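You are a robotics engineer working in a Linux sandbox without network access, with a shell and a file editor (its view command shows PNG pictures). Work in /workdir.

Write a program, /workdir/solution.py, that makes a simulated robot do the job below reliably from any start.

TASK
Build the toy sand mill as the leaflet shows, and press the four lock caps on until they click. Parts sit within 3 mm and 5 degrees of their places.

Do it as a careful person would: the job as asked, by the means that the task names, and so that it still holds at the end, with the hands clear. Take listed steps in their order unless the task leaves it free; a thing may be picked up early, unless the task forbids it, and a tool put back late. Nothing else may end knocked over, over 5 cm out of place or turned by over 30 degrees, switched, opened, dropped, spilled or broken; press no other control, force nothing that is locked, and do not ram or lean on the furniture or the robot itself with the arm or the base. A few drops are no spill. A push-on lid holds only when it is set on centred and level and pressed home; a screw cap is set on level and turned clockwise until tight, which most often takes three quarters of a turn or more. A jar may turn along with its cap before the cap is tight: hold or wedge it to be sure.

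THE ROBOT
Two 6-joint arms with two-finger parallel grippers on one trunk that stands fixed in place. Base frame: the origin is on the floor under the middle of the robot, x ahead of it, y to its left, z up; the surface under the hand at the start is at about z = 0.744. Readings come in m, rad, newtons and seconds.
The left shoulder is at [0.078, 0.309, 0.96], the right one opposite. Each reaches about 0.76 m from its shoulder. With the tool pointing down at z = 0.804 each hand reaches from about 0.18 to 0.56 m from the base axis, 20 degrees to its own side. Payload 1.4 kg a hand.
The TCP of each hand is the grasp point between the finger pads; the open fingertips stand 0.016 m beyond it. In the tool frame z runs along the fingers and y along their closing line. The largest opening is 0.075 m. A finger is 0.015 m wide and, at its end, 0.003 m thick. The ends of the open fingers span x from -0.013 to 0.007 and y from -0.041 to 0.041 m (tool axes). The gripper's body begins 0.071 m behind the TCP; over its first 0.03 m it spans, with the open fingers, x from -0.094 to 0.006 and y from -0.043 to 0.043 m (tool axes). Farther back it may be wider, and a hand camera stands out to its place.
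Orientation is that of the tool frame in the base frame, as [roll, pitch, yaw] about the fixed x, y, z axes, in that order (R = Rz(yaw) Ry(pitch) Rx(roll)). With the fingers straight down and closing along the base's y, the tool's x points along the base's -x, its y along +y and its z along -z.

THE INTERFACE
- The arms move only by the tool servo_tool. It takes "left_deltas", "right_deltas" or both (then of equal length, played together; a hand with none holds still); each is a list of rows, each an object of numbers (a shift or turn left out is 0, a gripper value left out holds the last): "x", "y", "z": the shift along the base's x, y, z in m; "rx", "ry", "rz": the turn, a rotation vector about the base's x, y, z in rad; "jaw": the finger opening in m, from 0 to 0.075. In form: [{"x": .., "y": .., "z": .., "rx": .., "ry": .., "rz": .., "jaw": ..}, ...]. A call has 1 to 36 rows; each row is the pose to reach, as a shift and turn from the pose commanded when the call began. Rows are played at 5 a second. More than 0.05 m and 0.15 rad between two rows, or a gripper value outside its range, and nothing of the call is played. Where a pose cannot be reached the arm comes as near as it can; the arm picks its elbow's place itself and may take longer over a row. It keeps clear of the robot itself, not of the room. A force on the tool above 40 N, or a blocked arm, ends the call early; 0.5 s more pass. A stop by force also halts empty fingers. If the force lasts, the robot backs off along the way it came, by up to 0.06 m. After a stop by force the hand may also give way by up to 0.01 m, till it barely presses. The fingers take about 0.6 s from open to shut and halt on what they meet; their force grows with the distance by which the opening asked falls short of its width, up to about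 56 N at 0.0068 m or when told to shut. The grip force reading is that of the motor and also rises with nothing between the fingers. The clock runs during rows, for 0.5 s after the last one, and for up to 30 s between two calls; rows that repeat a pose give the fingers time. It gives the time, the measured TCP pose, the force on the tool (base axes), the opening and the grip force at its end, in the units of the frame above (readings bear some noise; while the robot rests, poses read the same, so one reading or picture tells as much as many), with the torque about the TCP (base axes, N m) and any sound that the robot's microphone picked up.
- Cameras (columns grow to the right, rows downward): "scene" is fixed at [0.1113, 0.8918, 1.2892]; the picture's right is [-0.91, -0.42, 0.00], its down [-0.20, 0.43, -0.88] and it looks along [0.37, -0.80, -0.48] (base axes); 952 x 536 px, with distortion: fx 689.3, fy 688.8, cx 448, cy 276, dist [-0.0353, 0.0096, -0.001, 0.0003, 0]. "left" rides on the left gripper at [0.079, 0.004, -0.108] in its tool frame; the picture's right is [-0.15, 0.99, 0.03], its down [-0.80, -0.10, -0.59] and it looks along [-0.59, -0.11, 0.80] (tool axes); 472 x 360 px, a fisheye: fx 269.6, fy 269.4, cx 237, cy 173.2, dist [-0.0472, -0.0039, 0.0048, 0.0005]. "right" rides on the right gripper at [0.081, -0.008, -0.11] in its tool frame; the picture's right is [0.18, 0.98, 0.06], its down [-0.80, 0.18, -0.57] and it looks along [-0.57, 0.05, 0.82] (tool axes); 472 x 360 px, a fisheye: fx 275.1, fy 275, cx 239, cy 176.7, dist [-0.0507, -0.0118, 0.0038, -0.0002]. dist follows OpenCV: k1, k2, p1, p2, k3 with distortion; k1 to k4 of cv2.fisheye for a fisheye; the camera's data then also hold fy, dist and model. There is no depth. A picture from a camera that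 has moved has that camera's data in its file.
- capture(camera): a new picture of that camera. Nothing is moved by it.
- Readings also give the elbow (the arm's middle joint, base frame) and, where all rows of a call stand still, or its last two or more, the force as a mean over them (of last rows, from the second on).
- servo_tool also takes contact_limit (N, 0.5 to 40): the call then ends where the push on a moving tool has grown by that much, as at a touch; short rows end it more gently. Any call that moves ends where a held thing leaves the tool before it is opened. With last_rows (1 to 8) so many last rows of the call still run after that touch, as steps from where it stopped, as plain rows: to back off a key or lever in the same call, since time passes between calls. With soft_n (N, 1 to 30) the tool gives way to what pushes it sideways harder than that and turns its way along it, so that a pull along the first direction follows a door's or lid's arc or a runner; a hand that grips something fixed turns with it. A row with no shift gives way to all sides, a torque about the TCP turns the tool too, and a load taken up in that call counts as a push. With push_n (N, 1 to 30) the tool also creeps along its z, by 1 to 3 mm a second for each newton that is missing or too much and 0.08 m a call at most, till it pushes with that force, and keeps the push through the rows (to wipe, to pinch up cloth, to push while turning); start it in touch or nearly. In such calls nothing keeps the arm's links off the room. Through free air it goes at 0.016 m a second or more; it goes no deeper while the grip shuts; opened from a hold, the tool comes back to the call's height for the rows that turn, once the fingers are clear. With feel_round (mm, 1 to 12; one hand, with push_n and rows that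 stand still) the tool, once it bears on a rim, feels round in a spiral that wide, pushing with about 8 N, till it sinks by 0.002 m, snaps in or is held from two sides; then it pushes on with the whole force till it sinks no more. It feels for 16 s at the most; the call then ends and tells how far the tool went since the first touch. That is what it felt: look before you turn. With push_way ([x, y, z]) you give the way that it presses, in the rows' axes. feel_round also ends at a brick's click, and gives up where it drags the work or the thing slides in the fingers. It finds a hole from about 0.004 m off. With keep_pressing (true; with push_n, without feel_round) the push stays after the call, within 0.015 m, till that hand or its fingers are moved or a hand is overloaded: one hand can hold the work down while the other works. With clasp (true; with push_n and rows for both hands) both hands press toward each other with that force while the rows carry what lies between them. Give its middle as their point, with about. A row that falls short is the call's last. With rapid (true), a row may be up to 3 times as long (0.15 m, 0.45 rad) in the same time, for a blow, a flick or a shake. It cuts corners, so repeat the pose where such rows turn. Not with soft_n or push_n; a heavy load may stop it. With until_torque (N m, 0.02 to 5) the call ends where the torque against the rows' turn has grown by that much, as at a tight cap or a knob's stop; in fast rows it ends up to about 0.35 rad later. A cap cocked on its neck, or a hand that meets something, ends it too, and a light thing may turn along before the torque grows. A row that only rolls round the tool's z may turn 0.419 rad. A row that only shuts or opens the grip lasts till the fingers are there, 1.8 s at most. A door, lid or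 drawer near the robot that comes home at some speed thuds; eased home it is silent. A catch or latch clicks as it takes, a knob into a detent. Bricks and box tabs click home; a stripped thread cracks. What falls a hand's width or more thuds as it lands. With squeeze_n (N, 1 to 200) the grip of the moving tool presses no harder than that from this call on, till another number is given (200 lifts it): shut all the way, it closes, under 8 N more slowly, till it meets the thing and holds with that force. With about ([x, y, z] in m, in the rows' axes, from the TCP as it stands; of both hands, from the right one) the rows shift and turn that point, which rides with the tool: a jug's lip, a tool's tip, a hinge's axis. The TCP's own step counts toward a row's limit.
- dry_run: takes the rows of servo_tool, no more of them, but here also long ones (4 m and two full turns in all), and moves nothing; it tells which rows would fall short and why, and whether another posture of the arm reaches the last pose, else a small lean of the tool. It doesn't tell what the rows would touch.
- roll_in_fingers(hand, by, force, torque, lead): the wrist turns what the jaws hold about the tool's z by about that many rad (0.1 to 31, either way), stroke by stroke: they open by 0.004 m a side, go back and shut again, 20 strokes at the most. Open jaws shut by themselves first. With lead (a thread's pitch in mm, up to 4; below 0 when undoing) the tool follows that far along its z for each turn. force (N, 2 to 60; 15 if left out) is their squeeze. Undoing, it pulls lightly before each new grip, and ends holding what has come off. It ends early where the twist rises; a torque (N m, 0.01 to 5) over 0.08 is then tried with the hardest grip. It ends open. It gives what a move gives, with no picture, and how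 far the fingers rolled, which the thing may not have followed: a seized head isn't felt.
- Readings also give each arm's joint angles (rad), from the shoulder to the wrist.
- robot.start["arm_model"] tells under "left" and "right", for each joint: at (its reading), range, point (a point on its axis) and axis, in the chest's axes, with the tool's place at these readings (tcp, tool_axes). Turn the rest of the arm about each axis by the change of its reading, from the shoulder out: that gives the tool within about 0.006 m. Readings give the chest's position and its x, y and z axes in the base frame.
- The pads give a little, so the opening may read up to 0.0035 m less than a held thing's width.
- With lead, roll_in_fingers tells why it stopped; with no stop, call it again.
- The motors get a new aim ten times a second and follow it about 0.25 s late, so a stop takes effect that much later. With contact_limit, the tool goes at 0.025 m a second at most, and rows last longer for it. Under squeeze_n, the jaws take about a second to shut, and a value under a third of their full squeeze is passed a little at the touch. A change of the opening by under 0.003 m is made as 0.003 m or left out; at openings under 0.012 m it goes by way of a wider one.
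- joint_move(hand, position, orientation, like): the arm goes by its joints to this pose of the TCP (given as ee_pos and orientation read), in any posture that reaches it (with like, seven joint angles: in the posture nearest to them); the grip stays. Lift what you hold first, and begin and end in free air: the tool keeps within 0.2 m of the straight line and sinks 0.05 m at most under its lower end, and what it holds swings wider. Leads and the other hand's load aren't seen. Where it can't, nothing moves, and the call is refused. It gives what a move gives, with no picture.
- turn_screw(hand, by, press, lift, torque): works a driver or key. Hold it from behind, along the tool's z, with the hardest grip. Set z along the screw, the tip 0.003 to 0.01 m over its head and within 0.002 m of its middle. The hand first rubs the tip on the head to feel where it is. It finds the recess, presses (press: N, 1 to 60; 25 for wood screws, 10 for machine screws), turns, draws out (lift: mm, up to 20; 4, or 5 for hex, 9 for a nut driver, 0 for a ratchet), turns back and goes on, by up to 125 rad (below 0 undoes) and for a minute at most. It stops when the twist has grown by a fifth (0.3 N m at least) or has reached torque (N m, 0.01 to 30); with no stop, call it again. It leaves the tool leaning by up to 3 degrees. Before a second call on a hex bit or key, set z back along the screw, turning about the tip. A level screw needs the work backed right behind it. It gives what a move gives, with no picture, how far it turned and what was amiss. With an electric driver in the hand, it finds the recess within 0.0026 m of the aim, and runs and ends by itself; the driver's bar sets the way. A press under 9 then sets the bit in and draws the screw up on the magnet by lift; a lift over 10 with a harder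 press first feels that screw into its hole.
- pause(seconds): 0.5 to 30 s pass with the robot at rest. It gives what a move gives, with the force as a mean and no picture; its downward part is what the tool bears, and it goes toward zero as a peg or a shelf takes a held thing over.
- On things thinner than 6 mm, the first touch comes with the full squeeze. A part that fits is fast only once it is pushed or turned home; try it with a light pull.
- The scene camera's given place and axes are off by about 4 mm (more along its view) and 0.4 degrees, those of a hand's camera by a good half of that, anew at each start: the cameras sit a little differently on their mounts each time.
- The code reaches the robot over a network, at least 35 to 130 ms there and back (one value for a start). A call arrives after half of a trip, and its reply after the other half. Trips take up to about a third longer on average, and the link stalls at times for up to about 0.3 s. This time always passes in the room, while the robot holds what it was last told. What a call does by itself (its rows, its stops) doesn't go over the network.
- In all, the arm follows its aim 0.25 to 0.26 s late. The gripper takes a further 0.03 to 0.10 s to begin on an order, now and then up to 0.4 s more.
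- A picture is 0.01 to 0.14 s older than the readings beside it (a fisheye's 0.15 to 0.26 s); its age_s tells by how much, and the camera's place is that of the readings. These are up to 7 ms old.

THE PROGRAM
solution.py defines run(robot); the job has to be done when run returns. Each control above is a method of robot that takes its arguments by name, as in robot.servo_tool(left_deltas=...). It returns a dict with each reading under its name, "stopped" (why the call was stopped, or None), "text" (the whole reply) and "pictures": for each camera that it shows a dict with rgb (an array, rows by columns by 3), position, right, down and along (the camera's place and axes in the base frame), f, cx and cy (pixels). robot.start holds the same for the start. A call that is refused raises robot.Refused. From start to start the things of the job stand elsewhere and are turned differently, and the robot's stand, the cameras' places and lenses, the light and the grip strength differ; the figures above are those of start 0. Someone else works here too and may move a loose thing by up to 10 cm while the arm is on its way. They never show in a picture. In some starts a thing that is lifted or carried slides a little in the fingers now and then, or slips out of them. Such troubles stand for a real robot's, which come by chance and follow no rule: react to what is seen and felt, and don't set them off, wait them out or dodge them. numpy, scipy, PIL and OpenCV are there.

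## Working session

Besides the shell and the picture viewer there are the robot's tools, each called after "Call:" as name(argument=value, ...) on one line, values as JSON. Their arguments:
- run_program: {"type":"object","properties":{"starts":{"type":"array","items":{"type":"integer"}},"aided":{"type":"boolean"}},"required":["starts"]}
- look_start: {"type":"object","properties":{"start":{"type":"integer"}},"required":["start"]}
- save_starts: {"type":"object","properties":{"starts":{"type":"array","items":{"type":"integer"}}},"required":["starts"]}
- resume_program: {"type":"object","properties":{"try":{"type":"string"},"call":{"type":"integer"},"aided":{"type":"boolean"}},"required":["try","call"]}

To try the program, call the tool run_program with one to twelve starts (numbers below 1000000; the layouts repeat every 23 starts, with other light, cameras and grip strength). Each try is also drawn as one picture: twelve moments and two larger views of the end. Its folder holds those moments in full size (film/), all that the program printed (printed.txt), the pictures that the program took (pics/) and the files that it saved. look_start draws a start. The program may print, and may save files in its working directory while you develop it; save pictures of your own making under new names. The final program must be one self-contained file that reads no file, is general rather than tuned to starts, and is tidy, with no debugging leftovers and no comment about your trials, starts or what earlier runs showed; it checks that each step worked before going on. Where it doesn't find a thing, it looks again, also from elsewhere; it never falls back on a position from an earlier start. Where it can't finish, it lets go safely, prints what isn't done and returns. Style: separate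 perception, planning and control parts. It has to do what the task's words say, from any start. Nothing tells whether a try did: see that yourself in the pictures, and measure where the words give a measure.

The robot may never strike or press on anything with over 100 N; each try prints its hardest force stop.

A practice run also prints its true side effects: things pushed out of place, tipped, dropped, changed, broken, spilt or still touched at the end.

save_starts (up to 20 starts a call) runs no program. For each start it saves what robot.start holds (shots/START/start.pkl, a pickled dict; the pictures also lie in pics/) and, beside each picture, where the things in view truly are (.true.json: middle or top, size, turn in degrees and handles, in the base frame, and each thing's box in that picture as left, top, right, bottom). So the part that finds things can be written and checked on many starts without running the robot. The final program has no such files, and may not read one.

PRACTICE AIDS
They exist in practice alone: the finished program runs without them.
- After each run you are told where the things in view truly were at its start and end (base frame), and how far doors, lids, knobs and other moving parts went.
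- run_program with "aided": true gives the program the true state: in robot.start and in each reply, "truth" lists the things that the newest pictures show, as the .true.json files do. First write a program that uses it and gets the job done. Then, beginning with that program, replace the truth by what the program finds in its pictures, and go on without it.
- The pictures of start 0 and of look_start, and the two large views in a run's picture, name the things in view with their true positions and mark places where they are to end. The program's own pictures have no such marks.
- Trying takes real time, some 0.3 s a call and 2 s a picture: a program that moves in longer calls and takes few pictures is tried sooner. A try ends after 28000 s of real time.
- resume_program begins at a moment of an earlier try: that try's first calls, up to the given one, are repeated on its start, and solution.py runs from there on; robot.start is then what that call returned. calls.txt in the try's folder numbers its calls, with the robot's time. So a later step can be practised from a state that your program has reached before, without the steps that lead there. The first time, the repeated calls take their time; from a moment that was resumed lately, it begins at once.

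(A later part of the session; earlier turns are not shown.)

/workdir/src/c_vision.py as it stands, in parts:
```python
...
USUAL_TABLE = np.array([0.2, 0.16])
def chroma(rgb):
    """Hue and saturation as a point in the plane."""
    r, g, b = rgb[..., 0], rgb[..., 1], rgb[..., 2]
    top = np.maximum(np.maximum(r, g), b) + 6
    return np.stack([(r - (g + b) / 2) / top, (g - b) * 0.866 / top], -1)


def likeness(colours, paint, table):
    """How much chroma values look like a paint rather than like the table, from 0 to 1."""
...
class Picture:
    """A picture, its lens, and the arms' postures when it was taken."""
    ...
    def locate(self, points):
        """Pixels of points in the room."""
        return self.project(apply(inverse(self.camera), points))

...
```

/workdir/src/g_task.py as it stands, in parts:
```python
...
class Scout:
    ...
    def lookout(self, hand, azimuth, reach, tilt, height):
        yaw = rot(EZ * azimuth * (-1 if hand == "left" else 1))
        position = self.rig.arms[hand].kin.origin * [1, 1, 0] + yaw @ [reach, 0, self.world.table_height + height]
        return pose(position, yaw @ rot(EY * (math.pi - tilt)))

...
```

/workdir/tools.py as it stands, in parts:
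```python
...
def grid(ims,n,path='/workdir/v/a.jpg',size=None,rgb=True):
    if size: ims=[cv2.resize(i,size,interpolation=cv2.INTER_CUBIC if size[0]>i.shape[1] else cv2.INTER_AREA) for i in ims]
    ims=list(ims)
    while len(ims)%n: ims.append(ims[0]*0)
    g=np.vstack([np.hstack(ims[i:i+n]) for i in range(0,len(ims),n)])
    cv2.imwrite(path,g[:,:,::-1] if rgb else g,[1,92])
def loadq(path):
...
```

```bash
cd /workdir; sed -n '1,30p;120,420p' src/d_world.py
```

```text
# ======================================================================================
# Perception: one Kalman filter over the parts, the cameras and the arms' true geometry
# ======================================================================================

Posture = collections.namedtuple("Posture", "joints lag gap gripping")


class Guess:
    """A pose, with the slopes of its twist by the filter's state."""

    def __init__(self, T, slopes):
        self.T, self.slopes = T, slopes

    def __matmul__(self, other):
        if isinstance(other, Guess):
            return Guess(self.T @ other.T, self.slopes + adjoint(self.T) @ other.slopes)
        return Guess(self.T @ other, self.slopes)

    def inverse(self):
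        T = inverse(self.T)
        return Guess(T, -adjoint(T) @ self.slopes)


class Node:
    """An uncertain pose: six numbers of the state shift it and turn it about a pivot."""

    def __init__(self, world, T, sigmas):
        self.world, self.index = world, world.allot(sigmas)

    def joints_for(self, T, lag=np.zeros(6)):
        """Joint readings for a true tool pose, or for the nearest one that the arm reaches."""
        q = self.kin.nearest(T)
        for _ in range(3):
            q = self.kin.nearest(moved(T, difference(self.kin.forward(q), self.tool(q, lag).T)))
        return q


class Part:
    """A part of the kit. Its holder is None on the table, a hand's name, or the part that it sits on.
    Its mishaps are the tool poses at which handling it went wrong."""

    def __init__(self, kind, node):
        self.kind, self.node, self.shape = kind, node, SHAPES[kind]
        self.holder, self.known, self.built = None, False, kind == "base"
        self.mishaps, self.votes = {hand: [] for hand in HANDS}, 0

    def play(self):
        """How far it may have moved unnoticed."""
        if self.holder in HANDS:
            return np.array([0.0015, 0.0005, 0.0015, 0.02, 0.04, 0.02])
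        if self.holder is None:
            lean = 0.04 if self.kind in WHEELS else 0.002
            return np.array([0.002, 0.002, 0.0001, lean, lean, 0.03])
        return np.array([0.0006, 0.0006, 0.001, 0.012, 0.3 if self.kind in WHEELS else 0.012, 0.012])


class Silhouette:
    """A grid of a picture's rays around a part, each with how much its colour speaks for or against the part."""

    def __init__(self, world, picture, part, margin, count):
        camera, things = world.view(picture)
        others = [body for thing, body in zip(things, world.bodies(things)) if thing[0] is not part]
        self.kind, self.eye, self.scale = part.kind, inverse(camera), world.scale
        centre = apply(self.eye @ world.where(part), part.shape.centre * world.scale)
        steps = np.linspace(-1, 1, count) * (part.shape.radius + margin)
        rays = unit(apply(pose(centre, turning(EZ, centre)), box(steps, steps, [0])))
        pixels = picture.project(rays)
        gain = likeness(chroma(picture.sample(pixels[None])[0]), PAINT[part.kind], picture.table) - 0.5
        which, depth = first_hits(others, rays)
        explained = np.array([PAINT.get(body[0]) == PAINT[part.kind] for body in others] + [False])[which]
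        self.rays, self.depth = rays, np.where(picture.inside(pixels), depth, 0)
        self.gain = np.where(explained, np.minimum(gain, 0), gain)

    def gains(self, T):
        """Those of the rays on which the part would show at this pose."""
        return self.gain[first_hits([(self.kind, self.eye @ T, self.scale)], self.rays)[1] < self.depth]


class World:
    SIZE = 220
    BLUR = {"yellow": 0.3, "orange": 0.25, "dark": 0.5}

    def __init__(self, start):
        self.x, self.P, self.used = np.zeros(self.SIZE), np.zeros((self.SIZE, self.SIZE)), 0
        self.table = Node(self, pose([0, 0, 0.742]), [0, 0, 0.008, 0, 0, 0])
        self.size_index = self.allot([0.025])[0]
        self.swell = dict(zip(("scene",) + HANDS, self.allot([0.15] * 3)))
        self.x[list(self.swell.values())] = -0.18
        stated = {name: Picture(name, data, {}).stated for name, data in start["pictures"].items()}
        self.scene_camera = Node(self, stated["scene"], [0.005] * 3 + [0.008] * 3)
        self.arms = {h: ArmModel(self, Kinematics(h, start), inverse(read_pose(start, h)) @ stated[h]) for h in HANDS}
        self.parts = [Part(kind, Node(self, np.eye(4), [0] * 6)) for kind, count in KIT.items() for _ in range(count)]
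        self.base, self.hopper, self.sieve = (part for part in self.parts if part.kind in ("base", "hopper", "sieve"))
        for arm in self.arms.values():
            arm.anchor(arm.kin.joints(start))
        self.postures, self.tints, self.first_doubt = {}, {name: [] for name in stated}, self.P.copy()

    def allot(self, sigmas):
        index = np.arange(self.used, self.used + len(sigmas))
        self.P[index, index] = np.square(sigmas)
        self.used += len(sigmas)
        return index

    @property
    def scale(self):
        return 1 + self.x[self.size_index]

    @property
    def table_height(self):
        return self.table.guess().T[2, 3]

    def known(self):
        return [part for part in self.parts if part.known and (part.holder is not self.base or self.base.known)]

    def held(self, hand):
        return next((part for part in self.known() if part.holder == hand), None)

    def frame(self, holder, cache=None):
        cache = {} if cache is None else cache
        if holder not in cache:
            if holder is None:
                cache[holder] = self.table.guess()
            elif holder in HANDS:
                cache[holder] = self.arms[holder].tool(*self.postures[holder][:2])
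            else:
                cache[holder] = self.frame(holder.holder, cache) @ holder.node.guess()
        return cache[holder]

    def where(self, thing):
        """Pose of a part or of a hand's tool."""
        return self.frame(thing).T

    def scene(self):
        return [(part, self.where(part)) for part in self.known()]

    def attach(self, part, holder, T, doubt=1.0, pivot=None):
        """From now on the part rides on this holder, at about this pose in the room."""
        local = inverse(self.where(holder)) @ T
        part.holder, part.known, part.votes = holder, True, 0
        part.node.reset(local, part.play() * doubt, pivot)

    def lay(self, part, T, doubt=2.0):
        """Take the part to rest on the table, turned like this pose."""
        lowest = apply(T, part.shape.corners * self.scale)[:, 2].min()
        free = 8 if part.kind in WHEELS or T[2, 2] < 0.95 else 1
        self.attach(part, None, shifted(T, EZ * (self.table_height - lowest)),
                    np.array([doubt, doubt, free, min(free, 3), min(free, 3), doubt]))

    def lose(self, part):
        """The part is somewhere on the table, likely near the spot under its last place."""
        self.lay(part, pose(self.where(part)[:3, 3]))
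        part.known = False

    def advance(self, postures):
        """Take in new readings."""
        for hand, posture in postures.items():
            self.arms[hand].drift(posture.joints, np.abs(posture.joints - self.postures.get(hand, posture).joints))
        self.postures = dict(postures)

    def view(self, picture):
        """The camera's pose, and each body's owner, kind and pose in the camera."""
        cache = {}
        if picture.name == "scene":
            camera = self.scene_camera.guess()
        else:
            camera = self.frame(picture.name, cache) @ self.arms[picture.name].mount.guess()
        eye = camera.inverse()
        things = [(part, part.kind, eye @ self.frame(part, cache)) for part in self.known()]
        for hand, posture in self.postures.items():
            tool = eye @ self.frame(hand, cache)
            things += [(hand, "finger+", tool @ pose(EY * posture.gap / 2)),
                       (hand, "finger-", tool @ pose(-EY * posture.gap / 2)), (None, "palm", tool)]
            if hand != picture.name:
                points = self.arms[hand].kin.chain(posture.joints)[1]
                things.append((None, "bracket", tool))
                for kind, a, b in zip(("link", "link", "wrist"), points[1:], points[2:]):
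                    things.append((None, kind, eye @ pose(a, turning(EZ, b - a))))
        return camera.T, things + [(None, "beam", eye)]

    def bodies(self, things):
        return [(kind, guess.T, self.scale if kind in KIT else 1.0) for _, kind, guess in things]

    def learn_table(self, picture):
        """Each camera's idea of the table's colour comes from around the base."""
        tint = picture.table_tint(self.where(self.base)[:3, 3]) if self.base.known else None
        tints = self.tints[picture.name]
        if tint is not None:
            tints.append(tint)
        picture.table = np.median(tints or [USUAL_TABLE], 0)

    def observe(self, picture, watched=()):
        """Fit the state to a picture. Where most of a hand's picture doesn't match, the arm's model is doubted first."""
        self.advance(picture.postures)
        picture.camera = self.view(picture)[0]
        self.learn_table(picture)
        x, P = self.x.copy(), self.P
        fitted = self.fit(picture, [])
        if picture.name in HANDS and landmarks(picture)[0] < 0.45:
            x, P = self.realigned(picture, x, P)
            self.x, self.P = x.copy(), P
            fitted = self.fit(picture, [])
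        self.seek_odd_parts(picture, watched, x, P, fitted)
        if self.sieve_is_nested():
            self.match_sieve(picture)

    def realigned(self, picture, x, P):
        """This state with the hand's camera set free and moved, if that makes several things match; else as it is."""
        wander = self.arms[picture.name].wander
        self.x, self.P = x.copy(), P.copy()
        self.P[wander, wander] += ArmModel.ASTRAY ** 2
        for _ in range(2):
            self.fit(picture, [])
        share, count = landmarks(picture)
        if share < 0.65 or count < 2:
            return x, P
        x[wander] = self.x[wander]
        return x, self.P

    def seek_odd_parts(self, picture, watched, x, P, fitted):
        """Parts that don't match a fit from this state are sought in widening circles, and then left out.
        Whether a part has moved in a hand is for that hand's camera to tell."""
        afar = [part for part in self.parts if part.holder in HANDS and part.holder != picture.name]
        (posterior, misfits), strikes, ignored = fitted, collections.Counter(), []
        for _ in range(4):
            odd = [part for part, misfit in misfits.items() if part not in ignored
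                   and (misfit > 22 or ((part in watched or strikes[part]) and shown([picture], part) is False))]
            if not odd:
                break
            strikes.update({part: 3 if part in afar else 1 for part in odd})
            self.x, self.P = x.copy(), P.copy()
            for part, count in strikes.items():
                part.node.loosen(part.play() * (0, 1, 3.5, 0)[count])
            ignored = [part for part in strikes if strikes[part] == 3]
            posterior, misfits = self.fit(picture, ignored)
        self.P = posterior
        for part in ignored:
            picture.matches[part] = (picture.matches.get(part, (0,))[0] * (part not in afar), 0.0)

    def fit(self, picture, ignored):
        """An iterated filter update on the edges. Gives the new covariance and each part's misfit."""
        prior, limit = self.x.copy(), None
        posterior, misfits = self.P, {}
        for _ in range(9):
            things = self.view(picture)[1]
            bodies = self.bodies(things)
            outline = self.telling_edges(picture, things)
            if not len(outline.body):
                break
            reach = self.reach(picture, outline, things)
            if limit is None:
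                limit = min(reach.max(), 18.0)
                sure = np.percentile(np.append(reach[outline.body < len(self.known())], 50), 20)
                if sure > 14:
                    outline.common_shift(picture, bodies, min(1.5 * sure, 50))
            reach = np.clip(reach, 2.5, max(limit, 2.5))
            outline.seek(picture, bodies, reach)
            for again in range(2):
                things = self.view(picture)[1] if again else things
                H, g, misfits = self.normal_equations(picture, outline, things, reach, ignored)
                posterior = np.linalg.solve(np.eye(self.SIZE) + self.P @ H, self.P)
                self.x = prior - posterior @ (g + H @ (prior - self.x))
            if limit <= 2.5:
                break
            limit /= 1.7
        picture.camera = self.view(picture)[0]
        return (posterior + posterior.T) / 2, misfits

    def sieve_is_nested(self):
        """Whether the sieve is in or just over the mill's hopper, where its edges are mixed up with the rim's."""
        return ({self.sieve, self.hopper} <= set(self.known()) and self.hopper.holder is self.base
                and np.linalg.norm((self.where(self.sieve) - self.where(self.hopper))[:3, 3]) < (HOPPER_HEIGHT + 10) * MM)

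    def match_sieve(self, picture):
        """In the hopper the sieve is matched by its silhouette. Once it is let go, the hands' pictures vote on how
        it rests."""
        sieve, silhouette = self.sieve, Silhouette(self, picture, self.sieve, 0.006, 100)
        if sieve.holder is self.base and picture.name in HANDS:
            rests = [self.where(self.hopper) @ pose(T[:3, 3] * self.scale, T[:3, :3]) for T in SIEVE_RESTS]
            votes = sieve.votes + np.array([silhouette.gains(T).sum() for T in rests])
            self.attach(sieve, self.base, rests[votes.argmax()])
            sieve.votes = votes
            dbg("      votes", votes[7:].max() - votes[:7].max())  # dev
        gains = silhouette.gains(self.where(sieve))
        picture.matches[sieve] = len(gains) // 30, min(2 * (gains > 0).sum() / max(len(gains), 1), 1.0)

    def telling_edges(self, picture, things):
        """The outlines of the parts and of the camera's own empty fingers, but for those that mislead: inside the
        filled hopper, on the sieve's knob in the fingers' shade, and on its glossy disc when seen edge on."""
        nested = self.sieve_is_nested()
        outline = Outline(picture, self.bodies(things), [
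            index for index, (owner, kind, _) in enumerate(things)
            if kind in KIT or (owner == picture.name and not self.postures[owner].gripping)])
        for index, (owner, _, guess) in enumerate(things):
            others, radius, height = outline.body != index, np.hypot(*outline.local.T[:2]), outline.local[:, 2]
            if owner is self.sieve:
                glare = abs(unit(inverse(guess.T)[:3, 3])[2]) < (0.1 if picture.name in HANDS else 0.4)
                outline.keep(others | ~(nested | np.where(height > 0.003, owner.holder in HANDS, glare)))
            elif owner is self.hopper and nested:
                outline.keep(others | (radius > (HOPPER_RADIUS - 1) * MM) | (height < 2 * SPOUT_HEIGHT * MM))
        return outline

    def reach(self, picture, outline, things):
        """How far from each outline point its edge may lie, in pixels."""
        reach = np.zeros(len(outline.body))
        across = (picture.rays(outline.pixel + outline.normal) - unit(outline.point)) * picture.focal[0] ** 2
        across /= np.linalg.norm(outline.point, axis=1, keepdims=True)
        slopes = np.c_[across, np.cross(outline.point, across)]
        for index in np.unique(outline.body):
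            own, twist = outline.body == index, things[index][2].slopes
            variance = ((slopes[own] @ (twist @ self.P @ twist.T)) * slopes[own]).sum(1)
            reach[own] = 2.5 + 2.5 * np.sqrt(np.abs(variance))
        return reach

    def normal_equations(self, picture, outline, things, reach, ignored):
        H, g, misfits = np.zeros_like(self.P), np.zeros_like(self.x), {}
        swell = self.swell[picture.name]
        picture.matches = {}
        for index in np.unique(outline.body):
            owner, kind, guess = things[index]
            is_part = kind in KIT
            residual, slopes, weight, matched = outline.equations(index, guess.T, self.scale if is_part else 1.0,
                                                                  self.x[swell], reach[outline.body == index] / 4)
            share = matched.mean()
            h, pull = slopes.T * weight @ slopes, slopes.T @ (weight * residual)
            damping = np.linalg.inv(np.eye(8) + h @ self.shared_error(picture, kind, guess.T))
            h, pull = damping @ h, damping @ pull
            chain = np.vstack([guess.slopes, np.zeros((2, self.SIZE))])
            chain[6, self.size_index] = chain[7, swell] = is_part
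            trusted = share > 0.4 and len(residual) >= 6 and owner not in ignored
```

```bash
cd /workdir; sed -n '420,740p' src/d_world.py
```

```text
            trusted = share > 0.4 and len(residual) >= 6 and owner not in ignored
            if is_part:
                own = chain[:, owner.node.index] * owner.play()
                misfits[owner] = trusted * (pull @ own) @ np.linalg.solve(own.T @ h @ own + np.eye(6), pull @ own)
                picture.matches[owner] = (len(residual), share)
            if trusted:
                H += chain.T @ h @ chain
                g += chain.T @ pull
        return H, g, misfits

    def shared_error(self, picture, kind, T):
        """Covariance of the error that all edges of one body have in common."""
        shape = SHAPES[kind]
        centre = apply(T, shape.centre)
        pixels = self.BLUR.get(PAINT.get(kind, "dark"), 0.15)
        shift = math.hypot(pixels * np.linalg.norm(centre) / picture.focal[0], 0.00007)
        about = np.eye(8)
        about[:6, :6] = adjoint(pose(centre))
        return about * np.square([shift] * 3 + [shift / shape.radius] * 3 + [0.001, pixels]) @ about.T

    def replay(self, pictures):
        """Estimate everything anew from these pictures, beginning at the present best guess."""
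        now = self.postures
        self.P = self.first_doubt * 0.1
        for part in self.known():
            self.lay(part, self.where(part))
        for picture in pictures:
            self.observe(picture)
        self.advance(now)
        return self


# ======================================================================================
# Perception: finding parts on the table
# ======================================================================================

class Finder:
    """Looks for parts that aren't known yet in pictures whose cameras' poses are."""

    def __init__(self, world, pictures):
        self.world, self.pictures = world, pictures
        self.likes, self.robot_bodies = [], []
        now = world.postures
        for picture in pictures:
            world.postures = picture.postures
            robot = [body for body in world.bodies(world.view(picture)[1]) if body[0] not in KIT]
            self.robot_bodies.append(robot)
            self.likes.append(self.colour_maps(picture, robot))
        world.postures = now

    @staticmethod
    def colour_maps(picture, robot):
        """At half size: how much each pixel looks like each paint, and how much like none."""
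        size = (picture.width // 2, picture.height // 2)
        rgb = cv2.resize(picture.rgb, size, interpolation=cv2.INTER_AREA).astype(np.float32)
        pixels = np.stack(np.meshgrid(np.arange(1.5, picture.width, 4), np.arange(1.5, picture.height, 4)), -1)
        hidden = (first_hits(robot, picture.rays(pixels.reshape(-1, 2)))[0] >= 0).reshape(pixels.shape[:2])
        clear = cv2.resize((picture.inside(pixels, 0) & ~hidden).astype(np.float32), size) > 0.9
        colours = chroma(rgb)
        maps = {paint: likeness(colours, paint, picture.table) for paint in COLOURS}
        maps["none"] = (1 - np.max(list(maps.values()), axis=0)) * clear
        maps["white"] = likeness(colours, "white", picture.table) * np.clip((rgb.min(2) - 60) / 30, 0, 1) * clear
        maps["table"] = maps["none"] * (np.linalg.norm(colours - picture.table, axis=-1) < 0.085) * (rgb.max(2) > 55)
        return {name: (255 * value).astype(np.uint8) for name, value in maps.items()}

    def votes(self, points, names):
        """For points in the room, the sums of some colour maps over the pictures."""
        total = np.zeros((len(names), len(points)))
        for picture, maps in zip(self.pictures, self.likes):
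            pixels = picture.locate(points)
            seen = np.flatnonzero(picture.inside(pixels, 1))
            u, v = ((pixels[seen] + 0.5) / 2).astype(int).T
            total[:, seen] += np.array([maps[name][v, u] for name in names]) / 255
        return total

    def support(self, points, paint):
        """From -1.5 to 1: whether the pictures agree that there is something of this paint at the points."""
        own, bare = self.votes(points, (paint, "none"))
        bare = np.maximum(bare - own, 0) if paint == "white" else bare
        return (own - 1.5 * bare) / (own + bare + 0.7)

    def bare_table(self, spots):
        """Whether the pictures show the table top at these spots (x, y)."""
        table, bare = self.votes(level(spots, self.world.table_height), ("table", "none"))
        return table > 0.6 * bare + 0.2

    def table_top(self):
        """Spots (x, y), each with how far it lies within what looks like table top, and how far within the area
        that the parts span, where there surely is table."""
        x, y = np.meshgrid(np.arange(0.17, 0.8, 0.015), np.arange(-0.8, 0.8, 0.015))
        spots = np.c_[x.ravel(), y.ravel()]
        top = self.bare_table(spots)
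        for height in (0.005, 0.04):
            top |= self.taken(level(spots, self.world.table_height + height), 0.02)
        inland = ndimage.distance_transform_edt(ndimage.binary_closing(top.reshape(x.shape), np.ones((3, 3)))) * 0.015
        sides = ConvexHull(np.vstack([apply(T, part.shape.corners)[:, :2] for part, T in self.world.scene()])).equations
        within = -(spots @ sides[:, :2].T + sides[:, 2]).max(1).reshape(x.shape)
        return np.dstack([x, y, inland - 0.015, within])[::2, ::2].reshape(-1, 4)

    def hot_spots(self, kind, height):
        """Separate places on the table where something of this kind's paint shows at this height."""
        x, y = np.meshgrid(np.arange(0.1, 0.92, 0.008), np.arange(-0.95, 0.95, 0.008))
        spots = level(np.c_[x.ravel(), y.ravel()], height)
        support = self.support(spots, PAINT[kind]).reshape(x.shape)
        support = ndimage.uniform_filter(support, {"base": 13, "deck": 9, "hopper": 4, "sieve": 3}.get(kind, 1)).ravel()
        spots, support = spots[support > -0.6], support[support > -0.6]
        support[self.taken(spots, 0.004) | (self.votes(spots, [PAINT[kind]])[0] < 0.3)] = -9
        radius = SHAPES[kind].radius
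        around = self.bare_table((spots[:, None, :2] + circle(radius + 0.012, 12)).reshape(-1, 2))
        doubt = np.maximum(0.65 - around.reshape(-1, 12).mean(1), 0)
        if kind == "deck":
            doubt += np.maximum(self.support(spots + 0.09 * EZ, "white") + 0.3, 0)
        support -= doubt
        for _ in range(5):
            if support.max(initial=-9) < -0.8:
                return
            best = support.argmax()
            support[np.linalg.norm(spots - spots[best], axis=1) < max(0.8 * radius, 0.018)] = -9
            yield spots[best] * [1, 1, 0], doubt[best]

    def candidates(self, kind, lean, count):
        """The most promising poses of a part that rests with this lean."""
        world, shape = self.world, SHAPES[kind]
        rest = pose(turn=rot(EX * lean))
        rest = shifted(rest, -apply(rest, shape.centre * world.scale))
        rest[2, 3] += world.table_height - apply(rest, shape.corners * world.scale)[:, 2].min()
        probes = apply(rest, shape.spread(28, 0.002) * world.scale)
        core = shape.spread(200, 0.002)
        core = apply(rest, core[np.linalg.norm(core - shape.centre, axis=1).argmin()] * world.scale)
        upright = abs(math.sin(lean)) < 0.01
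        yaws = [0.0] if kind in ROUND and upright else np.radians(np.arange(0, 180 if upright else 360, 12))
        turned = np.array([probes @ rot(EZ * yaw).T for yaw in yaws])
        grid = level(np.array(list(itertools.product(range(-2, 3), repeat=2))), 0)
        scored = []
        for spot, doubt in self.hot_spots(kind, core[2]):
            spots = np.tile(spot, (len(yaws), 1))
            for step in np.array([0.3, 0.15, 0.06]) * min(shape.radius, 0.055):
                points = spots[:, None, None] + step * grid[:, None] + turned[:, None]
                score = self.support(points.reshape(-1, 3), PAINT[kind]).reshape(points.shape[:3]).mean(2)
                spots = spots + step * grid[(score - 0.001 * (grid ** 2).sum(1)).argmax(1)]
            score = score.max(1)
            peaks = np.flatnonzero(score >= ndimage.maximum_filter1d(score, 5, mode="wrap"))
            peaks = peaks[np.argsort(-score[peaks])[:2]]
            scored += [(score[i] - doubt, spots[i], yaws[i]) for i in peaks
                       if score[i] > -0.4 and self.taken(spots[i] + turned[i], 0.0).mean() < 0.2]
        return [pose(spot, rot(EZ * yaw)) @ rest for _, spot, yaw in sorted(scored, key=lambda s: -s[0])[:count]]

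    def taken(self, points, margin):
        return clearances(self.world, self.world.known(), points, margin + 0.001) < margin

    def refine(self, kind, T):
        """Slide and turn a pose onto the edges. Gives the pose, the share of matched edges and their number."""
        world = self.world
        centre = apply(T, SHAPES[kind].centre)
        others = [(part.kind, world.where(part)) for part in world.known()]
        views = []
        for picture, robot in zip(self.pictures, self.robot_bodies):
            eye = inverse(picture.camera)
            bodies = [(k, eye @ other, world.scale) for k, other in others] + robot
            if picture.inside(picture.locate(centre[None]))[0]:
                count = len(Outline(picture, [(kind, eye @ T, world.scale)] + bodies, [0]).body)
                views.append((count, picture, eye, bodies))
        views = sorted((v for v in views if v[0] >= 8), key=lambda v: -v[0])[:4]
        shares, matched = [0.0], 0.0
        for reach in (9.0, 5.0, 3.0, 3.0) if views else ():
            H, g, shares, matched = np.diag([1e3, 1e3, 5.0]), np.zeros(3), [], 0.0
            for _, picture, eye, bodies in views:
                bodies = [(kind, eye @ T, world.scale)] + bodies
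                outline = Outline(picture, bodies, [0])
                outline.seek(picture, bodies, reach)
                residual, slopes, weight, good = outline.equations(0, eye @ T, world.scale, -0.18, reach / 3.6)
                slopes = slopes[:, :6] @ adjoint(eye @ pose(T[:3, 3]))[:, [0, 1, 5]]
                shares.append(good.sum() / max(len(good), 1))
                matched += good.sum()
                H += slopes.T * weight @ slopes
                g += slopes.T @ (weight * residual)
            if np.mean(shares) < 0.3:
                break
            step = -np.linalg.solve(H, g)
            T = moved(T, np.array([step[0], step[1], 0, 0, 0, step[2]]))
        return T, float(np.mean(sorted(shares)[len(shares) // 3:])), matched

    def best_pose(self, part, lean):
        """The share of matched edges and the pose that fits best for a part that rests with this lean."""
        def best_of(candidates, best, enough):
            for T in candidates:
                if best[0] > enough:
                    break
                T, share, matched = self.refine(part.kind, T)
                inside = self.taken(apply(T, part.shape.spread(28, 0.002) * self.world.scale), -0.001).mean()
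                if matched >= 18 and inside < 0.05 and share > best[0]:
                    best = share, T
            return best

        last = [T for T in [self.world.where(part)] if abs(lean_of(part.kind, T) - lean) < 0.1]
        share, T = best_of(self.candidates(part.kind, lean, 5) + last, (0.4, None), 0.9)
        if T is not None and (part.kind not in ROUND or abs(T[2, 2]) < 0.99):
            centre = apply(T, part.shape.centre * self.world.scale)
            yaws = np.radians(np.arange(22.5, 180 if T[2, 2] > 0.99 else 360, 22.5))
            turned = (pose(centre, rot(EZ * yaw)) @ shifted(T, -centre) for yaw in yaws)
            share, T = best_of(turned, (share, T), 1.0 if part.kind == "deck" else 0.9)
        return share, T

    def find(self, part, leans, least):
        """A part's pose, turned as near to its last one as its symmetry allows, or None."""
        share, T = max((self.best_pose(part, lean) for lean in leans), key=lambda found: found[0])
        if share <= least:
            return None
        return min(T @ symmetries(part.kind), key=lambda twin: apart(twin, self.world.where(part)))


def find_base(world, pictures):
    """Make the base known from the one picture that shows it best, and give that picture."""
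    x, P, now = world.x.copy(), world.P.copy(), world.postures
    best = (45, None, None)
    for picture in pictures:
        for T in Finder(world, [picture]).candidates("base", 0.0, 2):
            world.lay(world.base, T, 6.0)
            world.observe(picture)
            count, share = picture.matches.get(world.base, (0, 0.0))
            if share > 0.8 and abs(world.scale - 1) < 0.08:
                best = max(best, (count * share ** 3, picture, T), key=lambda b: b[0])
            world.x, world.P, world.postures, world.base.known = x.copy(), P.copy(), now, False
            picture.camera, world.tints[picture.name] = picture.stated, []
        if best[0] > 90:
            break
    if best[1] is not None:
        world.lay(world.base, best[2], 6.0)
    return best[1]


def make_map(world, pictures):
    """Calibrate the cameras on the base, then find the other parts and calibrate on them too."""
    now = world.postures
    if not world.base.known:
        seed = find_base(world, pictures)
        if seed is None:
            return
        centre = world.where(world.base)[None, :3, 3]
        off_centre = lambda p: (p is not seed) * np.linalg.norm((p.locate(centre)[0] - p.middle) / p.focal + [0, 0.25])
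        for picture in sorted(pictures, key=off_centre):
            x, P = world.x.copy(), world.P.copy()
            world.observe(picture)
            count, share = picture.matches.get(world.base, (0, 0.0))
            if count < 25 or share < 0.7:
                world.x, world.P = x, P
                picture.matches = {}
    for least in (0.7, 0.66, 0.62, 0.62):
        for picture in pictures:
            world.advance(picture.postures)
            if len(picture.matches) < 3:
                picture.camera = world.view(picture)[0]
        finder = Finder(world, pictures)
        for part in world.parts:
            T = None if part.known else finder.find(part, [0.0], least)
            if T is not None:
                world.lay(part, T)
        world.replay(sorted(pictures, key=lambda p: p.name != "scene"))
        if len(world.known()) == len(world.parts):
            break
    world.advance(now)


def regain(world, part, pictures):
    """Move a part's believed pose to where, some way around, its silhouette covers its colour best."""
    rng, local, holder = np.random.default_rng(0), part.node.guess().T, world.where(part.holder)
    centre = apply(local, part.shape.centre * world.scale)
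    silhouettes = [Silhouette(world, picture, part, 0.02, 36) for picture in pictures]

    def varied(step):
        step = step * part.play()
        return holder @ pose(centre + step[:3], rot(step[3:])) @ shifted(local, -centre)

    def loss(step):
        return 0.01 * step @ step - sum(silhouette.gains(varied(step)).sum() for silhouette in silhouettes)

    steps = rng.normal(0, 9, (80, 6))
    for _ in range(12):
        best = np.array(sorted(steps, key=loss)[:12])
        steps = np.vstack([best[:3], rng.multivariate_normal(best.mean(0), 1.4 * np.cov(best.T) + 0.1 * np.eye(6), 45)])
    world.attach(part, part.holder, varied(steps[0]), 1.5)


def track(world, pictures, parts):
    """Follow parts through pictures of one moment. Gives those that are neither where they were nor near there."""
    def observe():
        for picture in pictures:
            world.observe(picture, parts)

    observe()
    for part in sorted(parts, key=lambda part: part is not world.base):
        if shown(pictures, part) is False:
            dbg("      regain", part.kind)  # dev
            before = world.x.copy(), world.P.copy(), part.node.reference, part.node.pivot
            regain(world, part, pictures)
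            observe()
            if not shown(pictures, part):
                world.x, world.P, part.node.reference, part.node.pivot = before
                yield part


def clearances(world, parts, points, far):
    """Each point's distance from the nearest of these parts, up to a limit."""
    nearest, scale = np.full(len(points), float(far)), world.scale
    for part in parts:
        T = world.where(part)
        middle = apply(T, part.shape.centre * scale)
        near = np.flatnonzero(((points - middle) ** 2).sum(1) < (part.shape.radius * scale + far) ** 2)
        if len(near):
            distance = part.shape.distance(apply(inverse(T), points[near]) / scale) * scale
            nearest[near] = np.minimum(nearest[near], distance)
    return nearest
```

```bash
cd /workdir; for s in 3 4 9; do echo == $s; awk '/^MOVE cap/{k=1} k' runs/016_start$s/dbg.txt | grep -E "^MOVE|SETBACK|examined|TRUTH" | grep -v "SETBACK forced" | sed 's/  */ /g; s/wall.*//' | cut -c1-130 | uniq | head -62; done
```

```text
== 3
MOVE cap left tilt 20 width 19 fit cost 0.8 [290. 10.6 748.8] -> [427. 31.9 907.4] call 281 
 TRUTH [ 39. -35.5 164.5] z [156.7 172.3] yaw 57.0 tilt 0 base [0.451, 0.073, 0.758] -79.0
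MOVE cap left tilt 30 width 19 fit cost 1.1 [ 304.7 -221.9 749. ] -> [496. 45.1 907.7] call 311 
SETBACK FORCED DROP [485.6 -3.7 963.2]
 examined cap [486.7 -6.8 748.9] False [486.7 -6.8 748.9] 1.0
 examined cap [486.7 -6.8 748.9] False [486.7 -6.8 749. ] 1.0
MOVE cap left tilt 30 width 19 fit cost 1.7 [258.2 100.8 749.1] -> [495.7 44.9 907.8] call 425 
SETBACK FORCED DROP [291.4 85.6 839.2]
 examined cap [291.4 80.2 749. ] True [331.7 93. 759.1] 0.0
MOVE cap left tilt 38 width 19 fit cost 2.0 [ 272. -279.1 749. ] -> [495.6 44.9 907.8] call 447 
 TRUTH [ 38.8 35.3 164.5] z [156.7 172.3] yaw -12.0 tilt 0 base [0.451, 0.073, 0.758] -79.0
MOVE cap right tilt 30 width 19 relay cost 5.9 [331.8 92.8 759. ] -> [ 293.2 -200.9 753.2] call 473 
SETBACK the lock cap isn't where it was
 examined cap [331.8 92.8 759. ] True [326.4 86. 759. ] -0.0
MOVE cap right tilt 10 width 16 relay cost 3.7 [326.4 86. 759. ] -> [ 444.2 -103.5 758.7] call 489 
SETBACK the lock cap isn't where it was
 examined cap [326.4 86.1 759. ] True [326.6 85.9 759.1] -0.0
MOVE cap left tilt 10 width 16 relay cost 3.8 [326.6 85.9 759.1] -> [475.7 244.8 758.8] call 502 
SETBACK the lock cap has moved
MOVE cap left tilt 0 width 16 relay cost 4.5 [327.3 87.1 759.2] -> [446.2 245.4 758.9] call 507 
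SETBACK the lock cap isn't where it was
 examined cap [326.4 86.8 759.1] True [336.1 79.4 759. ] 0.0
MOVE cap left tilt 30 width 19 relay cost 6.7 [336.1 79.4 759. ] -> [290.8 156.8 753.5] call 519 
 examined cap [290.6 158.3 753.5] True [287.9 166. 759.4] 0.0
MOVE cap left tilt 10 width 19 relay cost 2.9 [287.9 166. 759.4] -> [284.9 15.8 758.9] call 539 
 examined cap [283.5 15.3 758.9] True [282.4 10.1 759.5] 0.0
MOVE cap right tilt 10 width 19 relay cost 2.6 [282.4 10.1 759.5] -> [ 413.5 -116.9 759. ] call 559 
SETBACK the lock cap has moved
MOVE cap left tilt -12 width 19 relay cost 7.3 [283. 9.1 759.5] -> [586.8 190.5 753.6] call 564 
SETBACK the fingers don't get to the lock cap
MOVE cap right tilt -12 width 19 relay cost 7.2 [282.9 8.5 759.8] -> [527.2 -81.7 753.6] call 572 
SETBACK the fingers don't get to the lock cap
MOVE cap left tilt 0 width 19 relay cost 3.0 [286.6 4.2 759.5] -> [447.7 250.2 759. ] call 580 
SETBACK the lock cap isn't where it was
 examined cap [286.6 4.2 759.5] True [290.8 15.2 758.5] 0.0
MOVE cap right tilt 50 width 19 relay cost 5.3 [290.8 15.2 758.5] -> [ 321.4 -199.2 751.8] call 592 
SETBACK the lock cap isn't where it was
 examined cap [286.8 17. 750. ] True [295.1 1.1 759. ] 0.0
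MOVE cap right tilt -22 width 19 relay cost 4.8 [295.1 1.1 759. ] -> [ 436.9 -111.1 754. ] call 617 
 examined cap [ 436.5 -111. 754. ] True [ 432.7 -109. 750.1] 1.0
MOVE cap left tilt 30 width 19 fit cost 1.3 [ 432.7 -109. 750.1] -> [481.5 121. 908.2] call 639 
 TRUTH [-39.1 35.6 164.9] z [157.1 172.8] yaw 74.0 tilt 0 base [0.452, 0.073, 0.758] -79.0
SETBACK no way is seen to fit a lock cap
== 4
MOVE cap left tilt 20 width 18 fit cost 0.8 [279.4 -28.7 748.9] -> [494. 255.2 902.8] call 270 
 TRUTH [ 38.7 -33.8 163.8] z [155.7 171.9] yaw -11.0 tilt 0 base [0.535, 0.224, 0.762] -175.0
MOVE cap left tilt 20 width 18 fit cost 0.8 [345.8 112.8 748.9] -> [499.8 187.1 902.9] call 295 
 TRUTH [ 38.6 35.2 163.9] z [155.8 171.9] yaw 41.0 tilt 0 base [0.535, 0.224, 0.762] -175.0
MOVE cap left tilt 30 width 18 fit cost 1.7 [358.8 176.1 749. ] -> [574.8 193.2 902.9] call 325 
SETBACK FORCED DROP [403.8 175.2 875. ]
 examined cap [405.3 170. 749. ] True [405.4 194.8 749.2] 1.0
MOVE cap left tilt 30 width 18 fit cost 1.2 [405.4 194.8 749.2] -> [574.2 193.4 903.3] call 347 
SETBACK the lock cap doesn't go in
MOVE cap left tilt 29 width 18 relay cost 3.8 [578.9 192.4 969.1] -> [530. 400. 749.5] call 431 
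MOVE cap left tilt 30 width 18 fit cost 1.6 [532.8 399.9 749.5] -> [575.9 193. 903.1] call 436 
SETBACK the lock cap doesn't go in
MOVE cap left tilt 30 width 18 relay cost 4.5 [580.6 190.4 977.7] -> [530. 400. 750.1] call 526 
SETBACK FORCED DROP [565.1 331.2 945.1]
 examined cap [567.7 330.5 750.1] True [520.7 319. 750.2] 1.0
MOVE cap left tilt 38 width 18 fit cost 3.5 [520.7 319. 750.2] -> [576.8 192.8 903.7] call 538 
SETBACK the lock cap doesn't go in
MOVE cap left tilt 40 width 16 fit cost 102.1 [575. 192.9 970.6] -> [576.5 193.1 904.1] call 632 
SETBACK the lock cap doesn't go in
MOVE cap left tilt 38 width 16 relay cost 5.3 [578. 192.4 972.2] -> [530. 400. 750.6] call 699 
SETBACK FORCED DROP [572. 208.3 984.3]
 examined cap [577.6 193.4 750.7] False [577.6 193.4 750.8] 1.0
 examined cap [724.9 64.1 759.8] False [577.6 193.4 750.7] 1.0
 examined cap [577.6 193.4 751.2] False [577.6 193.4 751.2] 1.0
 examined cap [729. 73.8 751.2] True [731.5 79.8 751.8] 1.0
MOVE cap right tilt 20 width 18 relay cost 3.8 [ 435.6 -266.9 751.6] -> [380. 100. 751.8] call 784 
MOVE cap left tilt 0 width 0 slide cost 22.1 [732.1 80.9 751.8] -> [684.5 96.4 751.8] call 799 
SETBACK the lock cap isn't where it was
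 examined cap [732.1 80.9 751.8] False [732.6 81.1 752.1] 1.0
 examined cap [732.7 81.3 752.1] True [724. 80.3 762.1] 0.0
MOVE cap left tilt 30 width 18 fit cost 1.6 [384.7 98.6 752.6] -> [578.3 196.1 905.7] call 864 
 TRUTH [-38.8 33.9 164.4] z [156.3 172.5] yaw 26.0 tilt 0 base [0.536, 0.223, 0.762] -175.0
SETBACK no way is seen to fit a lock cap
 examined cap [723.2 79.8 761.9] False [723.2 79.8 762. ] 0.0
 examined cap [723.2 79.9 762. ] True [732.9 70.2 761.6] -0.0
SETBACK no way is seen to fit a lock cap
 examined cap [732.9 70.2 761.6] True [734.7 72.5 761.7] 0.0
SETBACK no way is seen to fit a lock cap
 examined cap [734.7 72.5 761.7] True [734.7 72.7 761.8] 0.0
SETBACK no way is seen to fit a lock cap
 examined cap [734.7 72.7 761.8] True [734.7 72.7 761.8] 0.0
SETBACK no way is seen to fit a lock cap
 examined cap [734.7 72.7 761.8] True [734.1 72.5 762.1] 0.0
SETBACK no way is seen to fit a lock cap
 examined cap [734.1 72.5 762.1] True [734.3 72.7 762.1] 0.0
SETBACK no way is seen to fit a lock cap
 examined cap [734.3 72.7 762.1] True [722.7 79.6 762.5] 0.0
SETBACK no way is seen to fit a lock cap
 examined cap [722.7 79.6 762.5] True [722.4 79.4 762.6] 0.0
SETBACK no way is seen to fit a lock cap
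 examined cap [722.4 79.4 762.6] True [731.2 80.6 762.4] 0.0
SETBACK no way is seen to fit a lock cap
== 9
MOVE cap left tilt 30 width 18 fit cost 0.9 [303.8 -24.8 743.6] -> [539.4 93.8 896.8] call 286 
SETBACK FORCED DROP [406.7 -25. 938.3]
 examined cap [410.1 -26.6 743.5] True [410.9 -26.5 743.4] 1.0
MOVE cap left tilt 30 width 18 fit cost 1.5 [410.9 -26.5 743.4] -> [539.1 93.9 896.5] call 316 
SETBACK FORCED DROP [415.9 -20.5 916.2]
 examined cap [416.8 -19.7 743.5] True [416.6 -19.6 743.6] 1.0
MOVE cap left tilt 38 width 18 fit cost 2.1 [ 486.5 -132.7 743.5] -> [539.1 93.8 896.6] call 346 
SETBACK FORCED DROP [ 513.7 -55.8 1002.2]
 examined cap [518.2 -59.8 743.4] False [518.2 -59.8 743.5] 1.0
 examined cap [518.2 -59.8 743.6] True [593.8 -32.4 752.4] -0.0
 examined cap [593.8 -32.4 752.4] True [587.7 -25.3 752.9] -0.0
MOVE cap left tilt 38 width 18 fit cost 2.2 [ 326.7 -261.2 743.8] -> [539.3 93.8 897. ] call 432 
 TRUTH [ 39.4 34.1 165.2] z [157.1 173.4] yaw -10.0 tilt 0 base [0.506, 0.052, 0.753] 12.0
MOVE cap left tilt 38 width 18 fit cost 2.7 [417. -19.6 744.1] -> [553.6 27.2 897. ] call 469 
 TRUTH [ 37.2 -34.8 165.3] z [157.2 173.4] yaw -23.0 tilt 0 base [0.506, 0.052, 0.753] 12.0
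MOVE cap right tilt 30 width 18 fit cost 1.3 [ 571.6 -155.8 744. ] -> [479.2 11.9 897.5] call 492 
SETBACK the lock cap has moved
MOVE cap right tilt 30 width 18 fit cost 1.5 [ 581.9 -163.5 743.9] -> [479.2 11.9 897.3] call 497 
 TRUTH [-39.4 -34.1 165.3] z [157.2 173.4] yaw 50.0 tilt 0 base [0.506, 0.052, 0.753] 12.0
MOVE cap right tilt 50 width 18 relay cost 5.1 [587.6 -24.7 753. ] -> [351.3 -77.1 748.1] call 519 
 examined cap [365.7 -61.9 747.9] True [382.6 -51.2 752.7] 0.0
MOVE cap right tilt 45 width 18 relay cost 4.9 [382.6 -51.2 752.7] -> [321.3 -77.1 747.9] call 539 
SETBACK stopped in row 27 (right hand): the held thing left the tool; the commanded pose is now the measured one
 examined cap [321.2 -75.1 744.1] True [352.6 2.5 744.3] 1.0
 examined cap [352.6 2.5 744.3] True [345.8 5.3 753.1] 0.0
MOVE cap right tilt -30 width 18 relay cost 5.6 [345.8 5.3 753.1] -> [ 468.6 -110.8 746.1] call 564 
 examined cap [ 468.8 -112.1 746.3] True [ 465.7 -104.7 753.2] -0.0
MOVE cap right tilt -30 width 18 relay cost 5.2 [ 465.7 -104.7 753.2] -> [ 558.5 -110.4 746.4] call 587 
 examined cap [ 558.9 -109. 746.4] True [ 557.6 -108.9 744.5] 1.0
MOVE cap right tilt 38 width 18 fit cost 1.7 [ 557.6 -108.9 744.5] -> [469.9 81.7 898. ] call 609 
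 TRUTH [-37.8 34.2 165.4] z [157.3 173.5] yaw 65.0 tilt 0 base [0.509, 0.054, 0.753] 11.0
MOVE hopper left tilt 30 width 2 fit cost 0.4 [366.4 528.3 744.7] -> [513.1 56.2 899.4] call 636 
 TRUTH [ 1. -0.2 184.7] z [157.3 211.1] yaw -61.0 tilt 0 base [0.509, 0.054, 0.753] 11.0
MOVE sieve right tilt 45 width 15 fit cost 2.6 [661.6 -30.2 744.6] -> [513.1 56.3 945.7] call 665 
 TRUTH [ 1. -0.2 216.1] z [205. 227.3] yaw 72.0 tilt 0 base [0.509, 0.054, 0.753] 11.0
```

```bash
cd /workdir; cat tools.py | head -40; cat > t58.py <<'E'
# crops of loose caps (by truth) with a tilt
from lib import *
ims=[]
for run in sys.argv[1:]:
    L=loadq(run);last=None;k=0
    for i,(n,kw,o) in enumerate(L):
        if n!='capture' or kw['camera']=='scene': continue
        for t in o.get('truth') or []:
            if t['name']=='lock cap' and t['tilt']>40 and t['centre'][2]<0.78:
                d=o['pictures'][kw['camera']];c=np.array(t['centre']);dist=np.linalg.norm(c-d['position'])
                if dist>0.3: continue
                k=k+1 if last is not None and np.linalg.norm(c-last)<0.03 else 0
                if k==0: last=c
                if k>1: continue
                P=Picture('x',dict(d,rgb=cv2.imdecode(d['rgb'],1)),{});b=t.get('box') or list(t.get('boxes',{}).values())
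                like=likeness(chroma(P.rgb.astype(np.float32)),'purple',USUAL_TABLE);u=P.locate(c[None])[0];yy,xx=np.mgrid[:P.height,:P.width]
                s=cv2.GaussianBlur(like.astype(np.float32),(0,0),6)*np.exp(-((xx-u[0])**2+(yy-u[1])**2)/2/30**2);v,u=np.unravel_index(s.argmax(),s.shape)
                im=cv2.resize(cv2.getRectSubPix(P.rgb,(44,44),(float(u),float(v))),(176,176),interpolation=cv2.INTER_CUBIC)
                cv2.putText(im,'%s %d t%d d%.2f'%(run[-2:],i,t['tilt'],dist),(2,12),0,0.4,(255,255,255),1);ims.append(im);tt=t
print(tt,len(ims));grid(ims[:40],8,size=(176,176))
E
python3 t58.py 016_start3 016_start4 016_start9 016_start6
```

```text
import pickle, cv2, numpy as np, glob, sys
np.set_printoptions(precision=4,suppress=True,linewidth=200)
def load(path):
    if not path.endswith('.pkl'): path=glob.glob(f'/workdir/runs/{path}*')[0]+'/log.pkl'
    out=[]
    with open(path,'rb') as f:
        while True:
            try: n,kw,o=pickle.load(f)
            except Exception: break
            for c,p in o.get('pictures',{}).items(): p['rgb']=cv2.imdecode(p['rgb'],1)
            out.append((n,kw,o))
    return out
def grid(ims,n,path='/workdir/v/a.jpg',size=None,rgb=True):
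    if size: ims=[cv2.resize(i,size,interpolation=cv2.INTER_CUBIC if size[0]>i.shape[1] else cv2.INTER_AREA) for i in ims]
    ims=list(ims)
    while len(ims)%n: ims.append(ims[0]*0)
    g=np.vstack([np.hstack(ims[i:i+n]) for i in range(0,len(ims),n)])
    cv2.imwrite(path,g[:,:,::-1] if rgb else g,[1,92])
def loadq(path):
    if not path.endswith('.pkl'): path=glob.glob(f'/workdir/runs/{path}')[0]+'/log.pkl'
    out=[]
    with open(path,'rb') as f:
        while True:
            try: out.append(pickle.load(f))
            except Exception: break
    return out
{'name': 'lock cap', 'centre': [0.466, -0.113, 0.749], 'size': [0.018, 0.018, 0.016], 'yaw': -148.0, 'tilt': 90, 'foot_top_z': [0.738, 0.76]} 23
```

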